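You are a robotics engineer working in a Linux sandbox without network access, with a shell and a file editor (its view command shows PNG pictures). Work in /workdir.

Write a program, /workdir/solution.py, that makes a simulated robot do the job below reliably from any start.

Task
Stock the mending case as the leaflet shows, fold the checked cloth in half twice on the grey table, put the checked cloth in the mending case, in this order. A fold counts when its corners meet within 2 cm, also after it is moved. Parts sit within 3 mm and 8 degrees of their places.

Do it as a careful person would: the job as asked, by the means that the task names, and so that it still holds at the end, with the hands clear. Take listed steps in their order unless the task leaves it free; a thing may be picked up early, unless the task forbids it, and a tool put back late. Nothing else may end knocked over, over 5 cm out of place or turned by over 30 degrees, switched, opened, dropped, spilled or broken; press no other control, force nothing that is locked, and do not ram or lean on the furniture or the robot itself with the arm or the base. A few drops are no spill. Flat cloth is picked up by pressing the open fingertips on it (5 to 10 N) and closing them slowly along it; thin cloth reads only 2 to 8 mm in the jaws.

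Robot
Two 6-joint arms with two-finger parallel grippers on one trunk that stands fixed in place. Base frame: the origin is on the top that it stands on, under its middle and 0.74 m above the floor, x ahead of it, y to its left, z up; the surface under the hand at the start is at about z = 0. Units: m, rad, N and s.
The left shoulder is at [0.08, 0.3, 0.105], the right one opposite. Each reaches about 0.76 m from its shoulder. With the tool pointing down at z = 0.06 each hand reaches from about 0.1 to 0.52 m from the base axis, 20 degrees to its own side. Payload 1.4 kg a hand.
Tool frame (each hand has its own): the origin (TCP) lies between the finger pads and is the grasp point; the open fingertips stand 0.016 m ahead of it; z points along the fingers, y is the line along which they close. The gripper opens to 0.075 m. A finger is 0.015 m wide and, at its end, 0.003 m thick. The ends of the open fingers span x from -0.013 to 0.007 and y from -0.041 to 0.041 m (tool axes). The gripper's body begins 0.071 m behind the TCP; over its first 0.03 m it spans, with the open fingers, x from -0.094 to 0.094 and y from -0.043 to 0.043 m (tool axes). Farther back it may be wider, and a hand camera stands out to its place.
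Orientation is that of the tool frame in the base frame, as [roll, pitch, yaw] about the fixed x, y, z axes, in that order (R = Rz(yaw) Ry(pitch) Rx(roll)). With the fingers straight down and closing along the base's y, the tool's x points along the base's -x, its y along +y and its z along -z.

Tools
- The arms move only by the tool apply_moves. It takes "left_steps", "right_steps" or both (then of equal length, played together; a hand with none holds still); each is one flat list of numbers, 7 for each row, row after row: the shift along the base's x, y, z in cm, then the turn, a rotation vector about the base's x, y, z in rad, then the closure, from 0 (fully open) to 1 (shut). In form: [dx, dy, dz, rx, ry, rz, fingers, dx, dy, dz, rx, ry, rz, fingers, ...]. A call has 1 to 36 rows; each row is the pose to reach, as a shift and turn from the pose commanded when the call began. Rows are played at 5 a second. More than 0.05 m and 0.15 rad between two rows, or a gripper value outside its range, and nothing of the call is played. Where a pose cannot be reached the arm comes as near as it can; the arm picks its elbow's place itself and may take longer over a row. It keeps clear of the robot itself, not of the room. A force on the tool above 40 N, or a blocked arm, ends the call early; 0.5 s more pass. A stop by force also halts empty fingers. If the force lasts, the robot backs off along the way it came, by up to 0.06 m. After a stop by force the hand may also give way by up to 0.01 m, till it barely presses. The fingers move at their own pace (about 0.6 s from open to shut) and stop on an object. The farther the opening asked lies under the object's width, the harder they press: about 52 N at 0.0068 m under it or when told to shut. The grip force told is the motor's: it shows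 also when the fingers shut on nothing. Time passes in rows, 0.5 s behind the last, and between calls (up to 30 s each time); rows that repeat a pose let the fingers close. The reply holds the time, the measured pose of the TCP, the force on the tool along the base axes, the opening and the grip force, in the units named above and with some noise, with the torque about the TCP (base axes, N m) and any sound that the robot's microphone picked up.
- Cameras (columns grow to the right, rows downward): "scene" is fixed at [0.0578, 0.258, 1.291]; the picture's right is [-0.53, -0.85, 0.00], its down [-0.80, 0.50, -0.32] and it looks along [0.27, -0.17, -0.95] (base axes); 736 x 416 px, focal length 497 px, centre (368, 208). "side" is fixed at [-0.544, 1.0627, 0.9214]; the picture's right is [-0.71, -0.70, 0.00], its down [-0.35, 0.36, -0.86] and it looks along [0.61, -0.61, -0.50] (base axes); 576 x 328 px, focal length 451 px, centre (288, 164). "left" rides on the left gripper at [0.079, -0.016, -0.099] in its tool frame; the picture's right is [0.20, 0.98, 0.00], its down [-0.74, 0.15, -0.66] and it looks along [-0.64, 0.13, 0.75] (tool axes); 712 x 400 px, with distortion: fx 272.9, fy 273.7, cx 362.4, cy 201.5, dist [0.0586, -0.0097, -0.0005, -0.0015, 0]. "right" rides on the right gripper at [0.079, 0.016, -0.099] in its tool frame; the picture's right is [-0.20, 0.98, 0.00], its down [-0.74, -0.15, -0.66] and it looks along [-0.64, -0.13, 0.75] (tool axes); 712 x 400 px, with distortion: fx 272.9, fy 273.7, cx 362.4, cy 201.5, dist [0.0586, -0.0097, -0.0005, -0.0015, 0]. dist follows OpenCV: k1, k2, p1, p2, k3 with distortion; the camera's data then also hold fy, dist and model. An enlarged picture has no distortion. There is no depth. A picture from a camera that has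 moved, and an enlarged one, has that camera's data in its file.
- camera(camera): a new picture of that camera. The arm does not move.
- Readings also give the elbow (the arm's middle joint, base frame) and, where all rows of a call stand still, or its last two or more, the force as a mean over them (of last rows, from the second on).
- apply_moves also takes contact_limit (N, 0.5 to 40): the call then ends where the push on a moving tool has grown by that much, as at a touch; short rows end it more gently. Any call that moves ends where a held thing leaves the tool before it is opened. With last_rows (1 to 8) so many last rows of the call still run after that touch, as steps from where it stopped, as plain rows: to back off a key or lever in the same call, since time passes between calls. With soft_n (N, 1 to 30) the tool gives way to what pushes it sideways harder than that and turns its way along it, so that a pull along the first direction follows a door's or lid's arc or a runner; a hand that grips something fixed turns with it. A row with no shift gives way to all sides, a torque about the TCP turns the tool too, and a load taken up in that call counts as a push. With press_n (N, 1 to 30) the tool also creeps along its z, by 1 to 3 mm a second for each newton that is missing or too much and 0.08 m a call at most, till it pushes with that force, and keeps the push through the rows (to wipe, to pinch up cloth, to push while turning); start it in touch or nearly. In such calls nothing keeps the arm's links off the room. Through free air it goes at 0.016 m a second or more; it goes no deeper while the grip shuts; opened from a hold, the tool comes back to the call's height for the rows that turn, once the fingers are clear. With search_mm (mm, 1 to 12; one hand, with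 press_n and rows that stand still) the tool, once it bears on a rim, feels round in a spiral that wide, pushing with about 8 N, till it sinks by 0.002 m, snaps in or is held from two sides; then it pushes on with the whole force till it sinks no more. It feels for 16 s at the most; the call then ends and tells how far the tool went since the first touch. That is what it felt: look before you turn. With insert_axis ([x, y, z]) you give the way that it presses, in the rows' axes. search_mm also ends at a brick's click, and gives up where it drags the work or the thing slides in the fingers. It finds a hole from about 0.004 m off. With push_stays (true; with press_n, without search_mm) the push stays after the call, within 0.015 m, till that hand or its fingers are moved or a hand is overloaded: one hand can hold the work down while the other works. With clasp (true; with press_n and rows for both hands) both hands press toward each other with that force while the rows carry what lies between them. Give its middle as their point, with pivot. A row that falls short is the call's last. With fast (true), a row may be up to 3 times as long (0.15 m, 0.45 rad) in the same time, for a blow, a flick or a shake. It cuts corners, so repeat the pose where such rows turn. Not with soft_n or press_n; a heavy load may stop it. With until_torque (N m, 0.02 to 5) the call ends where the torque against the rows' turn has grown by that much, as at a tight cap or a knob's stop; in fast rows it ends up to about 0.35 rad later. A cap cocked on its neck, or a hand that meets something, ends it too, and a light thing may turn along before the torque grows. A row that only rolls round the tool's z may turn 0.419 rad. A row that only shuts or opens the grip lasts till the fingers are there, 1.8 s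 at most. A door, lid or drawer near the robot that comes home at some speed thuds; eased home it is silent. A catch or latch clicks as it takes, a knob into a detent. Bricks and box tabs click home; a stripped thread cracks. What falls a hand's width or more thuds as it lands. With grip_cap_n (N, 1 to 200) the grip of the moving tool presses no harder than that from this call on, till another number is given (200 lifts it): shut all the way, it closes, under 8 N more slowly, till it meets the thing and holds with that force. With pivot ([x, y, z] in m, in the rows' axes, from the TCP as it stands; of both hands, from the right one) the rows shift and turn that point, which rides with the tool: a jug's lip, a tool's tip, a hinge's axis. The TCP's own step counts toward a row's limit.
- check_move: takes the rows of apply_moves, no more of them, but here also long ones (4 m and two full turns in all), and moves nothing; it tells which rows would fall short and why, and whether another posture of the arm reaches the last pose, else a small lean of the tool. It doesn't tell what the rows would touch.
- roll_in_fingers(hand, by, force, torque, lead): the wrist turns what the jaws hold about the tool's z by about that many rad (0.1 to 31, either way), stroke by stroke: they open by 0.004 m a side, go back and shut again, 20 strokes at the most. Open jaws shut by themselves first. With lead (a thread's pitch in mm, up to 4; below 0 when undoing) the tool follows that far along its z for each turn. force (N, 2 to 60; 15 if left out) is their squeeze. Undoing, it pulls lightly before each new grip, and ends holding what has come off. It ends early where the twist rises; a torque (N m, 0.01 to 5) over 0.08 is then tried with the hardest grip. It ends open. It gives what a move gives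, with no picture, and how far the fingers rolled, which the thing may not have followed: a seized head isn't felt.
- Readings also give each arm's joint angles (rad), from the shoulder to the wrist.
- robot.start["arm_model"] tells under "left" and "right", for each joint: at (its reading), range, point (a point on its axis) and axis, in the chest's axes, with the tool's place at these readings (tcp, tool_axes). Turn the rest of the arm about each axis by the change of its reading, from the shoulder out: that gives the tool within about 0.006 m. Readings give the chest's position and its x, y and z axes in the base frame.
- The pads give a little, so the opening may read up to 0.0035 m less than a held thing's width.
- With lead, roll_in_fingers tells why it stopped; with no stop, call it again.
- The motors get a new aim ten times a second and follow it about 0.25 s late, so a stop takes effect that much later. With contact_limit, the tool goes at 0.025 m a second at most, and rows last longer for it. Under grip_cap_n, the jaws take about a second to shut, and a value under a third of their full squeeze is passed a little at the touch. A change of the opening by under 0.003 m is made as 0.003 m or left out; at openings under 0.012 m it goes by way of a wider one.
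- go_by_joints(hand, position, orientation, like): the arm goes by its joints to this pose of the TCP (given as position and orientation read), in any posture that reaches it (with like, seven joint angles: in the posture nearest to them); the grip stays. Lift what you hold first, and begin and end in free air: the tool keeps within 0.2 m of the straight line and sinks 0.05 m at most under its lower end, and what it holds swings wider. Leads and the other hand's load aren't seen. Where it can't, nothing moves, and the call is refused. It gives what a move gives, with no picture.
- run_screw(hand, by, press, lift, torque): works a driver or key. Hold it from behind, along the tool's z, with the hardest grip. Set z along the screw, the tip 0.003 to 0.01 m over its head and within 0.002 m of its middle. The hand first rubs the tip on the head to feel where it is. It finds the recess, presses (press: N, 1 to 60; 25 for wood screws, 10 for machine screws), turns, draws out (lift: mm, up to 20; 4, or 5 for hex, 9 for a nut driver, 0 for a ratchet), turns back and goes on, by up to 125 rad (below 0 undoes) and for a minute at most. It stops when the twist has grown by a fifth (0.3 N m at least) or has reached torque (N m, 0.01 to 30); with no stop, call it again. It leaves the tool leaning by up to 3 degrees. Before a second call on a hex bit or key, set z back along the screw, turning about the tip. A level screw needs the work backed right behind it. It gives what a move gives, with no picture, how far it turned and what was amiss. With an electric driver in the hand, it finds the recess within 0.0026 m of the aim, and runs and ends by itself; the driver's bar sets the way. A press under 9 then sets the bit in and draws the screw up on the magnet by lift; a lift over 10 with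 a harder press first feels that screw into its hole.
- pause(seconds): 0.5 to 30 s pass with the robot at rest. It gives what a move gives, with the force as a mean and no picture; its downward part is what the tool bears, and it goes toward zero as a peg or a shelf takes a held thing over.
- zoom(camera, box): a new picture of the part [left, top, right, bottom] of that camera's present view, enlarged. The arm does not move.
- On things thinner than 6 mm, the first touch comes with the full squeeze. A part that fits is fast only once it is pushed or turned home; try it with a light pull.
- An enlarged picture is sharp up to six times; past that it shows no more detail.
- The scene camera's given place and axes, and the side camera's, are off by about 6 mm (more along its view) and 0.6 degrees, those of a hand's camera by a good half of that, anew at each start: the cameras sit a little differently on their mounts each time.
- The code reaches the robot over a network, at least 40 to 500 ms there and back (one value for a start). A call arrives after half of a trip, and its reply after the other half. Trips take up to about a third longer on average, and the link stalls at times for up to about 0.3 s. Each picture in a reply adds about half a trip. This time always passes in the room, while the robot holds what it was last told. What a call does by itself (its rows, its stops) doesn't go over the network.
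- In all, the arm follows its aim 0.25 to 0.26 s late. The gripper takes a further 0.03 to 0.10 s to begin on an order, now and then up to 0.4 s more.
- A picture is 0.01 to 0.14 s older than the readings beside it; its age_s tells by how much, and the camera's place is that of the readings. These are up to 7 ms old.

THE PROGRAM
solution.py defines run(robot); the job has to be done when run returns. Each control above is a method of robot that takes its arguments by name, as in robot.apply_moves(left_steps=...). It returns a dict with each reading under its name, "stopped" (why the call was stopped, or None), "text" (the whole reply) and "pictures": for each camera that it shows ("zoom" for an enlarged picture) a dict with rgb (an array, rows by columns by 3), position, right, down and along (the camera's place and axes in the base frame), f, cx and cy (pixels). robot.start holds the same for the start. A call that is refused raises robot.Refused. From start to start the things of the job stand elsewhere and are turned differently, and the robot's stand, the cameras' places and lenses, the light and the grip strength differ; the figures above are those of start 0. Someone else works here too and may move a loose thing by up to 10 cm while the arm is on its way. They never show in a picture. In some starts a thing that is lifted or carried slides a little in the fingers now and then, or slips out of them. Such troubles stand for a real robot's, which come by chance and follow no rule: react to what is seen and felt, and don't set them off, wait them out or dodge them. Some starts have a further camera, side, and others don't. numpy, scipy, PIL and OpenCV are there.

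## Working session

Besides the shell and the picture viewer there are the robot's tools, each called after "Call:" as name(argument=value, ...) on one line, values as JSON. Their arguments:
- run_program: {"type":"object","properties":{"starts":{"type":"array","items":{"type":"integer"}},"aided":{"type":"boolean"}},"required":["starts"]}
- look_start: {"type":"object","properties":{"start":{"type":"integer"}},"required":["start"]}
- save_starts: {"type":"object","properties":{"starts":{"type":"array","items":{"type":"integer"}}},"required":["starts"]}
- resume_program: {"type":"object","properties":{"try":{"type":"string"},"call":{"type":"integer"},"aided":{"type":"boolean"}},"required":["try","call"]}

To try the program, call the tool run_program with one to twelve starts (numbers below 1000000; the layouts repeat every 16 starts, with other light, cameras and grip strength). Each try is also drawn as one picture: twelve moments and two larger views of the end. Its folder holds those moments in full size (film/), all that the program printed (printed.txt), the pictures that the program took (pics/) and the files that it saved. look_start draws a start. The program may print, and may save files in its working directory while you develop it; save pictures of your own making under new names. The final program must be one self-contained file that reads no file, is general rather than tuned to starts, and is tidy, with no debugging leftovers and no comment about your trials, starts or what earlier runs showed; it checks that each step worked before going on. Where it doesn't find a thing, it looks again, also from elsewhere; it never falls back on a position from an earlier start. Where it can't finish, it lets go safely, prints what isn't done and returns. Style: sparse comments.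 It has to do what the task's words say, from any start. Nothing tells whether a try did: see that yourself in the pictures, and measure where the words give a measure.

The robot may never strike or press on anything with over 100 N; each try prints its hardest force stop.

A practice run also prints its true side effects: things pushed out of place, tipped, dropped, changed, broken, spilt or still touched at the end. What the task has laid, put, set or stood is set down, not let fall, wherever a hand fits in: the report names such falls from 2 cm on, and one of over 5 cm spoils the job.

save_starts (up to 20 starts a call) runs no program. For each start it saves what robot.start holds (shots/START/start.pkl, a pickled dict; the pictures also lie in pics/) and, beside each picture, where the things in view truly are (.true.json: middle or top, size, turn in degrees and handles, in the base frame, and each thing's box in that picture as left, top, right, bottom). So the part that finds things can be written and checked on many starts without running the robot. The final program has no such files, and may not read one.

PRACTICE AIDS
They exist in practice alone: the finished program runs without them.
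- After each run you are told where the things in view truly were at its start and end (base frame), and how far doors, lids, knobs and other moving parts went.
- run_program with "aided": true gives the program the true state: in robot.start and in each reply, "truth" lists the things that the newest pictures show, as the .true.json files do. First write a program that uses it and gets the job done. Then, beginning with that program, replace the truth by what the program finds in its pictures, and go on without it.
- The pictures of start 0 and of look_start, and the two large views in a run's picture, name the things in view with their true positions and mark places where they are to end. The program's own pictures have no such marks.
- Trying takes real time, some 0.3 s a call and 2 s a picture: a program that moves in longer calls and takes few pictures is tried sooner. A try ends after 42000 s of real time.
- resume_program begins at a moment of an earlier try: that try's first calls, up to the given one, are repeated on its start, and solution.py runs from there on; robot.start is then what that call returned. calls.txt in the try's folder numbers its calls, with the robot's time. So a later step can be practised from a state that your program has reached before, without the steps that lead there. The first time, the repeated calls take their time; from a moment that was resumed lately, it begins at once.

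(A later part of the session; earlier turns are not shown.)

Call:
run_program(starts=[13,9,6,29], aided=true)

```text
start 13: the program ran to its end; ended at 427 s after 245 calls; force stops 0; side effects: none; picture: runs/039_start13/film.png
truly, at the start (base frame, m): cotton spool middle [0.056, -0.473, 0.017], turned -27.0 degrees; cotton spool middle [0.288, -0.62, 0.017], turned 107.0 degrees; cotton spool middle [0.468, -0.498, 0.017], turned 150.0 degrees; cotton spool middle [0.14, -0.47, 0.017], turned 128.0 degrees; cotton spool middle [0.198, -0.545, 0.017], turned -156.0 degrees; pin pot middle [0.396, -0.567, 0.013], turned 113.0 degrees; thimble middle [0.585, -0.343, 0.011], turned 150.0 degrees; needle tube middle [0.487, -0.581, 0.031], turned -117.0 degrees; tape measure middle [0.256, -0.475, 0.008], turned 70.0 degrees; checked cloth middle [0.334, 0.066, 0.001], its own corners [[0.168, 0.244, 0.002], [0.159, -0.089, 0.001], [0.491, -0.105, 0.001], [0.5, 0.229, 0.001]], 100% lying open; grey table top [0.298, -0.07, 0.0], turned -90.0 degrees; mending case top [0.391, -0.292, 0.005], turned -90.0 degrees; mending kit leaflet middle [0.613, 0.055, 0.143], turned -87.0 degrees
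truly, at the end (base frame, m): cotton spool middle [0.056, -0.473, 0.017], turned -27.0 degrees; cotton spool middle [0.288, -0.62, 0.017], turned 107.0 degrees; cotton spool middle [0.468, -0.498, 0.017], turned 150.0 degrees; cotton spool middle [0.14, -0.47, 0.017], turned 128.0 degrees; cotton spool middle [0.198, -0.545, 0.017], turned -156.0 degrees; pin pot middle [0.396, -0.567, 0.013], turned 113.0 degrees; thimble middle [0.585, -0.343, 0.011], turned 150.0 degrees; needle tube middle [0.487, -0.581, 0.031], turned -117.0 degrees; tape measure middle [0.256, -0.475, 0.008], turned 70.0 degrees; checked cloth middle [0.389, -0.301, 0.01], its own corners [[0.31, -0.224, 0.016], [0.322, -0.22, 0.006], [0.313, -0.22, 0.006], [0.317, -0.226, 0.008]], 27% lying open; grey table top [0.298, -0.07, 0.0], turned -90.0 degrees; mending case top [0.391, -0.292, 0.005], turned -90.0 degrees

start 9: the program ran to its end; ended at 272 s after 132 calls; force stops 0; side effects: pressing cloth is still touched; picture: runs/039_start9/film.png
truly, at the start (base frame, m): cotton spool middle [0.367, -0.557, 0.017], turned -92.0 degrees; cotton spool middle [0.422, -0.606, 0.017], turned 103.0 degrees; cotton spool middle [0.454, -0.67, 0.017], turned 170.0 degrees; cotton spool middle [0.14, -0.508, 0.017], turned 2.0 degrees; cotton spool middle [0.188, -0.489, 0.017], turned 12.0 degrees; pin pot middle [0.661, -0.443, 0.013], turned 84.0 degrees; thimble middle [0.395, -0.515, 0.011], turned 91.0 degrees; needle tube middle [0.45, -0.559, 0.031], turned -173.0 degrees; tape measure middle [0.298, -0.525, 0.008], turned -175.0 degrees; checked cloth middle [0.336, 0.042, 0.001], its own corners [[0.105, 0.118, 0.002], [0.256, -0.179, 0.001], [0.555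, -0.034, 0.001], [0.404, 0.264, 0.001]], 100% lying open; grey table top [0.348, -0.12, 0.0], turned -90.0 degrees; mending case top [0.441, -0.342, 0.005], turned -90.0 degrees; mending kit leaflet middle [0.66, 0.069, 0.143], turned -92.0 degrees; mending case middle [0.398, -0.342, 0.017], turned -90.0 degrees
truly, at the end (base frame, m): cotton spool middle [0.367, -0.557, 0.017], turned -92.0 degrees; cotton spool middle [0.422, -0.606, 0.017], turned 103.0 degrees; cotton spool middle [0.454, -0.67, 0.017], turned 170.0 degrees; cotton spool middle [0.14, -0.508, 0.017], turned 2.0 degrees; cotton spool middle [0.188, -0.489, 0.017], turned 12.0 degrees; pin pot middle [0.661, -0.443, 0.013], turned 84.0 degrees; thimble middle [0.395, -0.515, 0.011], turned 91.0 degrees; needle tube middle [0.45, -0.559, 0.031], turned -173.0 degrees; tape measure middle [0.298, -0.525, 0.008], turned -175.0 degrees; checked cloth middle [0.398, -0.004, 0.031], its own corners [[0.406, 0.066, 0.108], [0.303, 0.075, 0.001], [0.301, 0.086, 0.005], [0.407, 0.071, 0.108]], 28% lying open; grey table top [0.348, -0.12, 0.0], turned -90.0 degrees; mending case top [0.441, -0.342, 0.005], turned -90.0 degrees; mending kit leaflet middle [0.66, 0.069, 0.143], turned -92.0 degrees; mending case middle [0.398, -0.342, 0.017], turned -90.0 degrees

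start 6: the program ran to its end; ended at 231 s after 142 calls; force stops 0; side effects: none; picture: runs/039_start6/film.png
truly, at the start (base frame, m): cotton spool middle [0.381, -0.362, 0.017], turned -148.0 degrees; cotton spool middle [0.199, -0.219, 0.017], turned 176.0 degrees; cotton spool middle [0.358, -0.48, 0.017], turned -150.0 degrees; cotton spool middle [0.137, -0.377, 0.017], turned 28.0 degrees; cotton spool middle [0.444, -0.449, 0.017], turned 179.0 degrees; pin pot middle [0.237, -0.303, 0.013], turned 19.0 degrees; thimble middle [0.129, -0.243, 0.011], turned -41.0 degrees; needle tube middle [0.496, -0.3, 0.031], turned -67.0 degrees; tape measure middle [0.555, -0.318, 0.008], turned -37.0 degrees; checked cloth middle [0.4, 0.235, 0.001], its own corners [[0.222, 0.401, 0.002], [0.237, 0.067, 0.001], [0.569, 0.076, 0.001], [0.554, 0.409, 0.001]], 100% lying open; grey table top [0.348, 0.08, 0.0], turned -90.0 degrees; mending case top [0.441, -0.142, 0.005], turned -90.0 degrees; mending case middle [0.398, -0.142, 0.017], turned -90.0 degrees; mending kit leaflet middle [0.666, 0.253, 0.143], turned -89.0 degrees
truly, at the end (base frame, m): cotton spool middle [0.381, -0.362, 0.017], turned -148.0 degrees; cotton spool middle [0.199, -0.219, 0.017], turned 176.0 degrees; cotton spool middle [0.358, -0.48, 0.017], turned -150.0 degrees; cotton spool middle [0.137, -0.377, 0.017], turned 28.0 degrees; cotton spool middle [0.444, -0.449, 0.017], turned 179.0 degrees; pin pot middle [0.237, -0.303, 0.013], turned 19.0 degrees; thimble middle [0.129, -0.243, 0.011], turned -41.0 degrees; needle tube middle [0.496, -0.3, 0.031], turned -67.0 degrees; tape measure middle [0.555, -0.318, 0.008], turned -37.0 degrees; checked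 cloth middle [0.321, 0.143, 0.002], its own corners [[0.504, 0.191, 0.002], [0.177, 0.25, 0.001], [0.174, 0.249, 0.003], [0.497, 0.185, 0.007]], 52% lying open; mending case top [0.441, -0.142, 0.005], turned -90.0 degrees; mending case middle [0.398, -0.142, 0.017], turned -90.0 degrees

start 29: the program ran to its end; ended at 302 s after 160 calls; force stops 0; side effects: pressing cloth is still touched; picture: runs/039_start29/film.png
truly, at the start (base frame, m): cotton spool middle [0.056, -0.473, 0.017], turned -27.0 degrees; cotton spool middle [0.288, -0.62, 0.017], turned 107.0 degrees; cotton spool middle [0.468, -0.498, 0.017], turned 150.0 degrees; cotton spool middle [0.14, -0.47, 0.017], turned 128.0 degrees; cotton spool middle [0.198, -0.545, 0.017], turned -156.0 degrees; pin pot middle [0.396, -0.567, 0.013], turned 113.0 degrees; thimble middle [0.585, -0.343, 0.011], turned 150.0 degrees; needle tube middle [0.487, -0.581, 0.031], turned -117.0 degrees; tape measure middle [0.256, -0.475, 0.008], turned 70.0 degrees; checked cloth middle [0.334, 0.066, 0.001], its own corners [[0.168, 0.244, 0.002], [0.159, -0.089, 0.001], [0.491, -0.105, 0.001], [0.5, 0.229, 0.001]], 100% lying open; grey table top [0.298, -0.07, 0.0], turned -90.0 degrees; mending case top [0.391, -0.292, 0.005], turned -90.0 degrees; mending kit leaflet middle [0.613, 0.055, 0.143], turned -87.0 degrees
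truly, at the end (base frame, m): cotton spool middle [0.056, -0.473, 0.017], turned -27.0 degrees; cotton spool middle [0.288, -0.62, 0.017], turned 107.0 degrees; cotton spool middle [0.468, -0.498, 0.017], turned 150.0 degrees; cotton spool middle [0.14, -0.47, 0.017], turned 128.0 degrees; cotton spool middle [0.198, -0.545, 0.017], turned -156.0 degrees; pin pot middle [0.396, -0.567, 0.013], turned 113.0 degrees; thimble middle [0.585, -0.343, 0.011], turned 150.0 degrees; needle tube middle [0.487, -0.581, 0.031], turned -117.0 degrees; tape measure middle [0.256, -0.475, 0.008], turned 70.0 degrees; checked cloth middle [0.387, 0.049, 0.03], its own corners [[0.455, 0.023, 0.028], [0.293, 0.134, 0.001], [0.296, 0.159, 0.002], [0.396, 0.112, 0.111]], 30% lying open; grey table top [0.298, -0.07, 0.0], turned -90.0 degrees; mending case top [0.391, -0.292, 0.005], turned -90.0 degrees; mending kit leaflet middle [0.627, 0.057, 0.144], turned -90.0 degrees; mending case middle [0.348, -0.292, 0.017], turned -90.0 degrees
```

```bash
cd /workdir && W=400 ./cg 039 | sed 's/^corner //' | grep -v "aim_at_near_end .:-\?[0-3],-\?[0-5],[12]$"
```

```text
== 6
splays 0.15 0.47
l pinch 3:-2,-4,1
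r pinch 2:1,-2,1
GAP 2.5 2.5
l take_hem 0:4,-6,1 3:-0,-10,15
r take_hem 1:21,-1,1 2:4,0,12
hem | 03:-4,-4 z1,15 12:-17,1 z1,12 | max 20 0.015 0.55
GAP 1.5 1.5
held l3:7,1,3 r2:14,0,5 gaps 1.5 1.5
sheet [426. 161.] 0.00 [180. 356.] 0.91 | 03:8,-6 z2,7 12:2,-2 z1,5 | max 11 0.015 0.53
sheet [339. 196.] 1.56 [352. 181.] 0.91 | 03:8,-6 z2,7 12:2,-2 z1,4 | max 11 0.015 0.52
sheet [324. 152.] 0.16 [337. 181.] 0.93 | 03:-4,-10 z2,7 12:-2,-2 z1,3 | max 11 0.016 0.52
sheet [316. 142.] 1.36 [178. 336.] 0.93 | 03:-7,-6 z2,7 12:-3,-1 z1,3 | max 10 0.016 0.52
splays 0.62 0.62
CRASH Trouble('the left arm has no free way') [('run', 2039), ('fold', 1909), ('make', 1822), ('approach', 1747), ('travel', 1005)]
== 9
sheet [317. 7.] 0.04 [345. 338.] 0.92 | 145,163,2 168,-169,1 498,-153,1 474,179,1 | max 0 0.005 1.0
splays 0.15 0.27
l pinch 3:0,-1,1
r pinch 2:-0,1,1
GAP 2.7 2.6
l take_hem 0:18,-1,1 3:2,-7,12
r take_hem 1:26,4,1 2:1,3,12
hem | 03:-16,-6 z1,12 12:-25,-1 z1,12 | max 27 0.016 0.55
GAP 1.5 1.7
held l3:8,2,4 r2:14,1,2 gaps 1.5 1.7
sheet [439. 7.] 0.13 [166. 342.] 0.93 | 03:2,-9 z1,3 12:-3,-5 z1,5 | max 9 0.021 0.51
sheet [337. 3.] 0.01 [168. 340.] 0.92 | 03:1,-9 z1,3 12:-4,-5 z1,5 | max 9 0.021 0.52
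sheet [315. 9.] 0.16 [339. 175.] 0.92 | 03:-7,2 z1,3 12:-8,3 z1,5 | max 9 0.015 0.54
sheet [315. 7.] 0.06 [339. 175.] 0.92 | 03:-7,3 z1,4 12:-8,4 z1,5 | max 9 0.015 0.54
splays 0.62 0.62
l pinch 0:2,-3,1 3:-5,0,4
r pinch
GAP 3.2 7.7
left None
CRASH Trouble('a corner of the cloth is not where it should be') [('run', 2039), ('fold', 1909), ('make', 1824), ('turn_over', 1774), ('aim_at_near_end', 1718), ('see_corners', 1709)]
== 13
sheet [317. 13.] 1.57 [342. 343.] 0.92 | 142,195,2 146,-139,1 478,-140,1 470,194,1 | max 0 0.004 1.0
splays 0.15 0.15
l pinch 3:-0,-0,1
r pinch 2:-0,0,1
GAP 2.8 2.8
l take_hem 0:12,-3,1 3:3,-6,14
r take_hem 1:22,2,1 2:-1,2,10
hem | 03:-9,-3 z1,14 12:-23,0 z1,10 | max 24 0.016 0.55
GAP 1.6 1.6
held l3:9,1,2 r2:11,-1,3 gaps 1.6 1.6
sheet [433. 12.] 0.13 [169. 345.] 0.92 | 03:-3,-8 z1,5 12:-4,-1 z1,6 | max 9 0.015 0.51
sheet [336. 41.] 1.56 [341. 173.] 0.91 | 03:-4,-7 z1,6 12:-4,-2 z1,6 | max 9 0.015 0.52
sheet [318. 27.] 0.24 [334. 168.] 0.90 | 03:-7,-20 z2,6 12:0,7 z1,6 | max 21 0.025 0.49
sheet [315. 23.] 1.57 [166. 334.] 0.91 | 03:-11,-18 z2,6 12:2,6 z1,6 | max 21 0.025 0.5
splays 0.62 0.62
probe 0.45 ['ok', 'ok', 'ok', 'ok', 'ok', 'ok']
probe 0.55 ['ok', 'ok', 'ok', 'ok', 'ok', 'ok']
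probe 0.65 ['ok', 'ok', 'ok', 'ok', 'ok', 'ok']
probe 0.75 ['ok', 'ok', 'ok', 'ok', 'ok', 'ok']
l pinch 0:1,-2,2 3:-10,-20,6
r pinch
GAP 1.8 2.8
l pinch 0:-2,2,7 3:-3,-9,10
GAP 7.6 2.8
l aim_at_near_end 1:-4,-10,1 2:-7,-5,5
r aim_at_near_end
l aim_at_near_end 1:4,-5,1 2:1,0,5
r aim_at_near_end
l take_hem 0:9,-6,7 1:27,-5,1 2:17,-1,2 3:-5,-8,4
r take_hem
hem | @268,140 -3,-1,7 15,0,1 5,4,2 -17,-3,4 | max 32 0.02 0.28
GAP 2.8 2.0
l aim_at_near_end 1:11,-4,1 2:3,-0,6
r aim_at_near_end
held l0:14,1,8 l3:7,0,21 gaps 2.8 1.8
sheet [362. 57.] 0.02 [165. 178.] 0.93 | @278,136 -2,3,10 6,0,1 -2,4,2 -1,-7,3 | max 12 0.024 0.26
sheet [387. 1.] 0.87 [176. 171.] 0.92 | @368,116 0,3,9 4,-4,1 1,5,2 -6,-5,3 | max 12 0.022 0.27
sheet [396. -38.] 1.50 [178. 168.] 0.93 | @314,48 -2,3,9 6,0,1 -2,5,2 -2,-7,3 | max 12 0.022 0.27
beside | @314,48 -2,3,9 6,0,1 -2,5,2 -2,-7,3 | max 12 0.022 0.27
shut | @315,44 -2,2,9 6,2,1 -2,4,2 -1,-8,3 | max 12 0.022 0.27
GAP 3.0
laid | @316,-223 -6,-1,16 6,3,6 -2,2,6 2,-3,8 | max 16 0.042 0.26
sheet [401. -315.] 1.56 [181. 168.] 0.92 | @316,-222 -6,-2,16 6,2,6 -2,2,6 2,-4,8 | max 16 0.028 0.27
== 29
splays 0.15 0.15
l pinch 3:-1,-1,1
r pinch 2:1,1,1
GAP 2.6 2.6
l aim_at_near_end 0:-4,-3,2
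l take_hem 0:9,-2,1 3:1,-3,14
r take_hem 1:32,-5,1 2:8,-3,11
hem | 03:-8,-1 z1,14 12:-24,2 z1,11 | max 26 0.016 0.56
GAP 1.6 1.8
held l3:12,-1,3 r2:19,1,4 gaps 1.6 1.8
sheet [426. 37.] 0.13 [168. 342.] 0.92 | 03:2,-5 z1,3 12:-4,-4 z1,5 | max 6 0.02 0.52
sheet [336. 60.] 0.00 [170. 340.] 0.92 | 03:2,-5 z1,3 12:-4,-4 z1,5 | max 6 0.019 0.52
sheet [314. 35.] 0.08 [339. 171.] 0.92 | 03:-4,-4 z2,7 12:-5,4 z1,5 | max 7 0.015 0.52
sheet [314. 35.] 0.04 [340. 170.] 0.92 | 03:-5,-4 z2,7 12:-5,4 z1,5 | max 8 0.015 0.52
sheet [313. 33.] 0.02 [341. 168.] 0.93 | 03:-5,-4 z2,7 12:-4,4 z1,5 | max 8 0.015 0.51
sheet [312. 31.] 1.50 [170. 341.] 0.92 | 03:-6,-3 z2,8 12:-4,4 z1,5 | max 9 0.015 0.52
splays 0.62 0.62
l pinch 0:1,-5,2 3:-5,-8,8
r pinch
GAP 2.5 3.5
l pinch 0:-4,-8,9 3:-13,4,3
move l 5 [501.8 82.3 11.8] F [-1.3, 0.4, 6.3] gap 0.0445 0.1 the left forearm leant on something, up to 9 N
move l 12 [511.1 75.2 18.7] F [3.1, -1.4, -0.7] gap 0.0027 12.1 the left forearm leant on something, up to 5 N
GAP 2.7 3.5
left None
CRASH Trouble('a corner of the cloth is not where it should be') [('run', 2039), ('fold', 1909), ('make', 1824), ('turn_over', 1774), ('aim_at_near_end', 1718), ('see_corners', 1709)]
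```

```bash
cd /workdir && wc -l src/*.py && cat src/7_cloth.py && cat x/c10.py && cat cg
```

```text
  199 src/1_geometry.py
  295 src/2_vision.py
  130 src/3_room.py
  195 src/4_parts.py
  443 src/5_robot.py
  327 src/6_stock.py
  347 src/7_cloth.py
   83 src/dev_hooks.py
 2019 total


# -------------------------------------------------------- seeing the cloth

CLOTH, LAYER = .333, .00105


def cloth_evidence(views, points):
    """Above zero where the views show blue at the points, below zero where they show none."""
    pixels = [view.project(points + 2 * LAYER * Z) for view in views]
    return sum((lookup(view.blueness, spots) - .2) * view.shows(spots) / view.eye[2] for view, spots in zip(views, pixels))


class Sheet:
    """The rectangle round the cloth, and the share of it that the cloth fills."""

    def __init__(self, frame, size, filled=1.):
        self.frame, self.size, self.filled = frame, np.array(size), filled
    def __repr__(self): return f'sheet {np.round(place(self.frame)[:2] * 1000)} {heading(self.frame[:3, 0]):.2f} {np.round(self.size * 1000)} {self.filled:.2f}'  #D

    def points(self, spare=0.):
        return apply(self.frame, grid(*[np.linspace(-half, half, 12) for half in self.size / 2 + spare], [0]))

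    def edges(self):
        """For each edge: a frame in its middle with x inward, and the cloth's length and width from there."""
        return [(self.frame @ pose(0 * Z, rot(i * PI / 2 * Z)) @ pose(-self.size[i % 2] / 2 * X), *np.roll(self.size, i))
                for i in range(4)]


def find_sheet(views, room):
    step = .0015
    along_x, along_y = span(TABLE_HALF[0], step), span(TABLE_HALF[1], step)
    points = apply(room.table, grid(along_x, along_y, [0])).reshape(len(along_x), -1, 3)
    blue = (cloth_evidence(views, points) > 0).astype(np.uint8)
    blue[blue > 0] = body_distance(points[blue > 0] + .01 * Z) > .01
    blue = cv2.morphologyEx(blue, cv2.MORPH_OPEN, np.ones((3, 3)))
    blue = cv2.morphologyEx(blue, cv2.MORPH_CLOSE, cv2.getStructuringElement(cv2.MORPH_ELLIPSE, (31, 31)))
    _, labels, stats, _ = cv2.connectedComponentsWithStats(blue)
    areas = np.r_[0, stats[1:, cv2.CC_STAT_AREA]] * step ** 2
    if areas.max() < .004:
        return None
    middle, size, degrees = cv2.minAreaRect(points[labels == areas.argmax(), :2].astype(np.float32))
    return Sheet(planar(np.array([*middle, np.radians(degrees)])), size, areas.max() / np.prod(size))


def find_corner(views, guess, along, across, reach=.03):
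    """The corner near the guess from which the cloth extends along and across; None if there is none."""
    for outside, inside, step, turns in ((reach + .02, reach + .04, .002, span(.24, .06)), (.02, .06, .0007, span(.15, .025))):
        steps = np.arange(-outside, inside, step)
        fits = []
        for turn in turns:
            axes = np.array([along, across]) @ rot(turn * Z).T
            evidence = cloth_evidence(views, guess + grid(steps, steps) @ axes).reshape(len(steps), -1) * step ** 2
            sums = evidence[::-1, ::-1].cumsum(0).cumsum(1)[::-1, ::-1]
            offset = steps[[*np.unravel_index(sums.argmax(), sums.shape)]] - step / 2
            fits.append((sums.max() - evidence.clip(0).sum(), (evidence > 0).sum() * step ** 2, offset, axes))
        _, area, offset, (along, across) = max(fits, key=lambda fit: fit[0])
        if area < .0004 or offset.min() < .006 - outside:
            return None
        guess = guess + offset @ [along, across]
    return guess


# ----------------------------------------------------------------- folding

PINCH_FORCE, PIN_FORCE = 9, 3.5
INSET, SPINE_INSET = .018, .035
T = dict(gather2=.035, land=0., rear=.022, hover=.003, k=(.012, .006), apex=(.23, .17), splay=(.15, .62), top=1.2, tilt=.55, drop=.016, stow_tilt=0.)  #D


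def squeeze(rig, poses, opening):
    """Shut the fingers slowly while the hands take the poses given for each opening."""
    openings = np.r_[np.linspace(opening, .012, 10)[1:], np.zeros(8)]
    for _ in range(4):
        try:
            return rig.play({arm: ([posed(max(each, .01)) for each in openings], openings)
                             for arm, posed in poses.items()}, grip_cap_n=200)
        except Stopped as stop:
            # Cloth that gives way between the fingers is reported as a lost hold.
            if 'left the tool' not in str(stop):
                raise
            openings = openings[openings <= max(arm.gap for arm in poses)]


class Fold:
    """Both hands bring the far end of the cloth onto its near end.

    Pinching creases the edge so that it stands up as a hem. The end is therefore first laid a little too far,
    taken again by the faces of that hem, and lifted so that its own weight bends the hem flat.
    """

    def __init__(self, rig, sheet, layers):
        self.rig, self.arms, self.layers = rig, rig.arms, layers
        edge, _, width = min(sheet.edges(), key=lambda each: each[0][0, 0])
        self.onward = edge[:3, 0]
        self.corners = {arm: place(edge) - width / 2 * self.inward(arm) for arm in self.arms}
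        self.insets = {rig.left: INSET, rig.right: INSET if layers == 1 else SPINE_INSET}
        self.least_splay = T['splay'][layers - 1]
        self.splays = dict.fromkeys(self.arms, self.least_splay)

    def inward(self, arm):
        return np.cross(Z, self.onward) * (1 if arm is self.rig.left else -1)

    def tool(self, arm, onward, height, tilt=0., opening=0.):
        """The pose with the rear fingertip at this place from the hand's corner; a tilt points the fingers back."""
        turn = rot(tilt * np.cross(Z, self.onward))
        matrix = turn @ hand_down(heading(self.inward(arm)), self.splays[arm])
        point = self.corners[arm] + self.insets[arm] * self.inward(arm) + onward * self.onward
        return at_tip(point + (height + .006 * abs(matrix[2, 0])) * Z + opening / 2 * turn @ self.onward, matrix)

    def go(self, *stops, arms=None, step=.012):
        self.rig.carry({arm: [self.tool(arm, *stop) for stop in stops] for arm in arms or self.arms}, step)

    def see_corners(self, arms, toward, reach=.03):
        overview = self.rig.look(np.vstack([corner + grid([-.1, .1], [-.1, .1], [0]) for corner in self.corners.values()]))
        for arm in arms:
            corner = find_corner([arm.look(), overview], self.corners[arm], toward * self.onward, self.inward(arm), reach)
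            dev_corner(arm, corner)  #D
            if corner is None:
                raise Trouble('a corner of the cloth is not where it should be')
            self.corners[arm] = corner

    def spacing(self):
        return norm(self.corners[self.rig.left] - self.corners[self.rig.right])

    def aim_at_near_end(self, spacing, reach):
        """Take the near corners as the goal, as far as the spacing of the held ones allows."""
        left, right = self.arms
        self.see_corners(self.arms, -1, reach)
        across = unit(self.corners[right] - self.corners[left])
        self.onward = np.cross(across, Z)
        if self.layers == 1:
            self.corners[left] = self.corners[left] + (self.spacing() - spacing) / 2 * across
        self.corners[right] = self.corners[left] + spacing * across

    def until_held(self, take, least_gap):
        arms = self.arms
        for attempt in range(4):
            take(arms, attempt)
            dev('GAP', *[arm.gap * 1000 for arm in self.arms])  #D
            arms = [arm for arm in self.arms if arm.gap < least_gap]
            if not arms:
                return
        raise Trouble('the fingers did not catch the cloth')

    def within_reach(self, most_splay):
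        """Splay the hands as far as they need to reach their corners; returns whether that is enough."""
        for arm in self.arms:
            while not arm.reaches(np.array([self.tool(arm, 0, height) for height in (0, .04)]), .12).all():
                self.splays[arm] += .04
                if self.splays[arm] > most_splay:
                    return False
        return True

    def approach(self):
        for arm in self.arms:
            arm.set_opening(.04)
            arm.travel(shifted(self.tool(arm, .015, .04), -.07 * (self.layers - 1) * self.inward(arm)))
        dev_probe(self)  #D

    def pinch(self, arms, attempt):
        """Gather the edge between one fingertip on the cloth and one beside it."""
        gather = (.032, T['gather2'])[self.layers - 1] + .002 * attempt
        outside, tilt = .002 + .003 * self.layers, -.01 - .02 * self.layers
        opening = gather + outside
        for arm in arms:
            arm.set_opening(opening)
        self.go((-outside, .04, tilt, opening), arms=arms)
        self.see_corners(arms, 1)
        for arm in arms:
            arm.settle(self.tool(arm, -outside, .002 + .005 * self.layers, tilt, opening))
        self.rig.play({arm: ([arm.pressing(self.tool(arm, -outside, 0, tilt, opening), PINCH_FORCE * share)
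                              for share in (0, .3, .6, 1, 1)], None) for arm in arms})
        squeeze(self.rig, {arm: lambda gap, arm=arm: arm.pressing(self.tool(arm, -outside, 0, tilt, gap), PINCH_FORCE)
                           for arm in arms}, opening)
        self.go((0, 0), (.004, .012), arms=arms, step=.006)

    def turn_over(self, crease):
        """Draw the cloth straight toward the place of the crease, and lay the held end past the near one."""
        spacing, apex = self.spacing(), T['apex'][self.layers - 1]
        self.go((.03, .08))
        self.onward, self.splays = -X, dict.fromkeys(self.arms, self.least_splay)
        self.corners = {arm: crease - (.4 - apex) * X - spacing / 2 * self.inward(arm) for arm in self.arms}
        self.go((apex - .36, apex, .3), (apex - .4, apex, .5), (-.125, .11, .3))
        self.aim_at_near_end(spacing, .06)
        self.go((-.085, .055, .3))
        self.aim_at_near_end(spacing, .03)
        self.go((T['land'] - .025, .04, .3), (T['land'], .006 + .003 * self.layers, .3))

    def pin_and_open(self, onward, tilt, opening, arms):
        """Hold the cloth down with the rear finger while the front one opens."""
        openings = np.r_[0, 0, np.linspace(0, opening, 8)]
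        forces = np.minimum(2 * np.arange(10), PIN_FORCE)
        self.rig.play({arm: ([arm.pressing(self.tool(arm, onward, 0, tilt, gap), force)
                              for gap, force in zip(openings, forces)], openings) for arm in arms})

    def raise_hem(self):
        """Let go of the pinched ridge and stroke it open."""
        land = T['land']
        self.pin_and_open(land, .3, .04, self.arms)
        self.go(*[(land - back, height, .3, .04) for back, height in ((0, .006), (.008, .012), (.015, .04))], step=.006)
        self.rig.play({arm: (line(arm.goal, self.tool(arm, land - .012, .03, -.08), 1, 1, 6), 0) for arm in self.arms})
        self.go((land - .012, .006, -.08), step=.008)
        self.pin_and_open(land - .012, -.08, .05, self.arms)
        self.corners = {arm: corner + (land + .025) * self.onward for arm, corner in self.corners.items()}

    def take_hem(self, arms, attempt):
        rear, hover, tilt, opening = -T['rear'] - .008 * attempt, T['hover'] + .0025 * (self.layers - 1), -.03, .045 + .008 * attempt
        for arm in arms:
            arm.set_opening(max(opening, .05))
        self.rig.carry({arm: [shifted(arm.tool, height * Z) for height in (.006, .05)] for arm in arms}, .008)
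        self.see_corners(arms, -1)
        dev_cloth('hem')  #D
        for arm in arms:
            arm.follow(line(arm.goal, self.tool(arm, rear, .03, tilt, opening), .01), opening)
            arm.settle(self.tool(arm, rear, hover, tilt, opening), .008)
            arm.look()  #D
        squeeze(self.rig, {arm: partial(self.tool, arm, rear, hover, tilt) for arm in arms}, opening)

    def lay(self):
        spacing, short = self.spacing(), T['k'][self.layers - 1]
        self.corners = {arm: corner - (T['land'] + .025) * self.onward for arm, corner in self.corners.items()}
        self.go((-.01, .04, .2), (-.13, .14, T['top']), (-.08, .06, T['tilt']))
        self.aim_at_near_end(spacing, .03)
        dev_held(self.arms)  #D
        height = T['drop'] + .003 * (self.layers - 1)
        self.go((-short - .015, height + .025, T['tilt']), (-short, height, T['tilt']))
        self.rig.play({arm: ([arm.goal] * 3, .012) for arm in self.arms})
        self.go((.014 - short, height + .013, T['tilt']), (.015 - short, height + .05, T['tilt']), step=.005)
        self.rig.carry({arm: [shifted(arm.goal, .03 * Z - .07 * (self.layers - 1) * self.inward(arm))] for arm in self.arms})

    def make(self, crease):
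        self.approach()
        self.until_held(self.pinch, (1.3, 2.4)[self.layers - 1] * LAYER)
        self.turn_over(crease)
        self.raise_hem()
        self.until_held(self.take_hem, .6 * LAYER)
        self.lay()


class Folder:
    """Folds the cloth and lays it in the case."""

    def __init__(self, rig):
        self.rig, self.room, self.sheet = rig, rig.room, None
        self.tray = self.room.case @ pose(TRAY_MIDDLE, rot(PI / 2 * Z))
        self.lane = max(self.tray[1, 3] + .34, 0) * Y

    def survey(self):
        """See all of the cloth, with a hand camera too where the scene camera's sight is blocked."""
        rig = self.rig
        area = self.sheet.points(.04) if self.sheet else self.room.free_spots(.05)
        views = []
        for attempt in range(5):
            if attempt < 2:
                for arm in rig.arms:
                    arm.stand_aside(area)
                views = [rig.look(area + .3 * (area - area.mean(0)))]
            else:
                views.append(self.look_closer(area[cloth_evidence(views, area) == 0] if self.sheet else area))
            self.sheet = find_sheet(views, self.room)
            area = self.sheet.points(.015) if self.sheet else self.room.free_spots(.05)
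            if self.sheet and (cloth_evidence(views, area) == 0).mean() <= .02 * attempt:
                dev_cloth(self.sheet)  #D
                return self.sheet
        raise Trouble('the cloth was not found')

    def look_closer(self, points):
        arm = self.rig.left if points[:, 1].mean() > 0 else self.rig.right
        tools = arm.viewpoints(points.mean(0), (.26, .42), 800, .03)
        tools = tools[tools[:, 2, 3] > .11]
        arm.go_to_any(tools[np.argsort(.01 * arm.effort(tools) - arm.sees(tools, points).mean(1))])
        return arm.look()

    def slide(self, goal, turn):
        """Slide and turn the cloth under open fingertips: of both hands while it lies open, or it would wrinkle."""
        rig, middle = self.rig, place(self.sheet.frame)
        motion = pose(goal, rot(turn * Z)) @ pose(-middle)
        spots = {rig.left: .115 * Y, rig.right: -.115 * Y} if self.sheet.size.min() > .7 * CLOTH else {rig.left: 0 * Y}
        count, ways = int(max(norm(goal - middle) / .01, abs(turn) / .06)) + 1, {}
        for arm, spot in spots.items():
            points = middle + spot, apply(motion, middle + spot)
            yaws = heading(arm.outward(points[1])) + np.array([-.5, .5]) * turn
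            for lean in (0, .15, .3, .45, .6, .75):
                start, end = tools = at_tip(points, hand_down(yaws, np.full(2, lean)))
                if (arm.reaches(tools, .1) & arm.reaches(shifted(tools, .05 * Z), .05)).all():
                    break
            arm.set_opening(OPEN)
            arm.travel(shifted(start, .05 * Z))
            ways[arm] = [start] * 3 + line(start, end, 1, PI, count) + [end] * 2
        rig.carry({arm: [shifted(way[0], .01 * Z)] for arm, way in ways.items()})
        rig.play({arm: ([arm.pressing(tool, min(2 * row, 3)) for row, tool in enumerate(way)], None)
                  for arm, way in ways.items()})
        rig.carry({arm: [shifted(way[-1], .05 * Z)] for arm, way in ways.items()})
        self.sheet.frame = motion @ self.sheet.frame

    def arrange(self, goal, side, facing):
        """Bring the cloth to the goal, with the edge that now faces side facing the given way."""
        for attempt in range(5):
            side = -min(self.sheet.edges(), key=lambda each: each[0][:3, 0] @ side)[0][:3, 0]
            turn = np.arctan2(np.cross(side, facing)[2], side @ facing)
            if max(.15 * abs(turn), norm(place(self.sheet.frame) - goal)) < .014 + .004 * attempt:
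                return
            self.slide(goal, turn)
            side = facing
            self.survey()
        raise Trouble('the cloth does not slide')

    def fold(self, layers):
        beside_case = max(self.tray[1, 3] + .14 + CLOTH / 2 / layers, 0) * Y
        lane = self.lane if layers == 2 else beside_case
        along = unit(CLOTH * X + beside_case - lane)
        if layers == 2:
            self.arrange(.33 * X + lane, X, X)
        self.arrange(.315 * X + (lane + beside_case) / 2, (X, Y)[layers - 1], along)
        fold = Fold(self.rig, self.sheet, layers)
        if not fold.within_reach(.75):
            raise Trouble('the cloth is out of reach')
        dev('splays', *fold.splays.values()); save_state(self, self.rig, f'ready{layers}')  #D
        fold.make(.5 * X + lane)
        self.sheet = Sheet(pose(np.mean([*fold.corners.values()], 0) + CLOTH / 4 * X), [CLOTH / 2, CLOTH / layers])
        self.survey()

    def stow(self):
        """Draw the folded cloth over the case's side wall by its closed edge."""
        rig, arm, tray = self.rig, self.rig.right, self.tray
        rig.left.stand_aside(grid(np.linspace(.1, .55, 8), np.linspace(-.4, .2, 12), [0]))
        edge, length, width = max(self.sheet.edges(), key=lambda each: each[0][:3, 0] @ tray[:3, 0])
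        tilt, opening = T['stow_tilt'], .05

        def tool(frame, inward, height, gap=0.):
            turn = rot(-tilt * Y)
            return frame @ at_tip([inward, 0, height] + gap / 2 * turn @ X, turn @ hand_down(-PI / 2))

        arm.set_opening(opening)
        arm.travel(tool(edge, -.015, .05, opening))
        arm.settle(tool(edge, -.015, .004, opening))
        arm.glide(tool(edge, .008 * tilt, .004, opening), .005)
        arm.look(); dev_cloth('beside')  #D
        squeeze(rig, {arm: partial(tool, edge, .008 * tilt, .004)}, opening)
        arm.look(); dev_cloth('shut'); dev('GAP', arm.gap * 1000)  #D
        rig.carry({arm: [tool(edge, -.01, .04), *(tool(tray, inward - length / 2, height) for inward, height in
                                                  ((.2, .055), (.13, .055), (.025, .04), (.005, .022)))]})
        arm.look(); dev_cloth('laid')  #D
        arm.follow([tool(tray, .005 - length / 2, .022, gap) for gap in (.012, .02, .03)], [.012, .02, .03])
        arm.withdraw()
        self.sheet = Sheet(tray, [length, width])

def run(robot):
  try:
    n,rig=ready(robot); T.update(probe=n==13,stow_tilt=(.75,.4,0)[n%3]); f=Folder(rig)
    f.survey(); f.fold(1); save_state(f,rig,'fold1'); f.fold(2); save_state(f,rig,'fold2')
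    f.arrange(flat(apply(f.tray,.26*X)),X,-Y); save_state(f,rig,'slid'); f.stow(); f.survey()
  except Exception as e: dev('CRASH',repr(e),[(x.name,x.lineno) for x in traceback.extract_tb(e.__traceback__)])
#!/bin/bash
for d in $(ls -d runs/$1_start* | sort -t t -k3 -n); do echo "== ${d##*start}"; W=${W:-230} ./lg ${d#runs/} "${2:-.}" | grep -Ev "STATE|check|calibrated|table|edge off|max 0 0.002" | sed 's/^[0-9]* [0-9]*s //; s/^cloth //'; done
```

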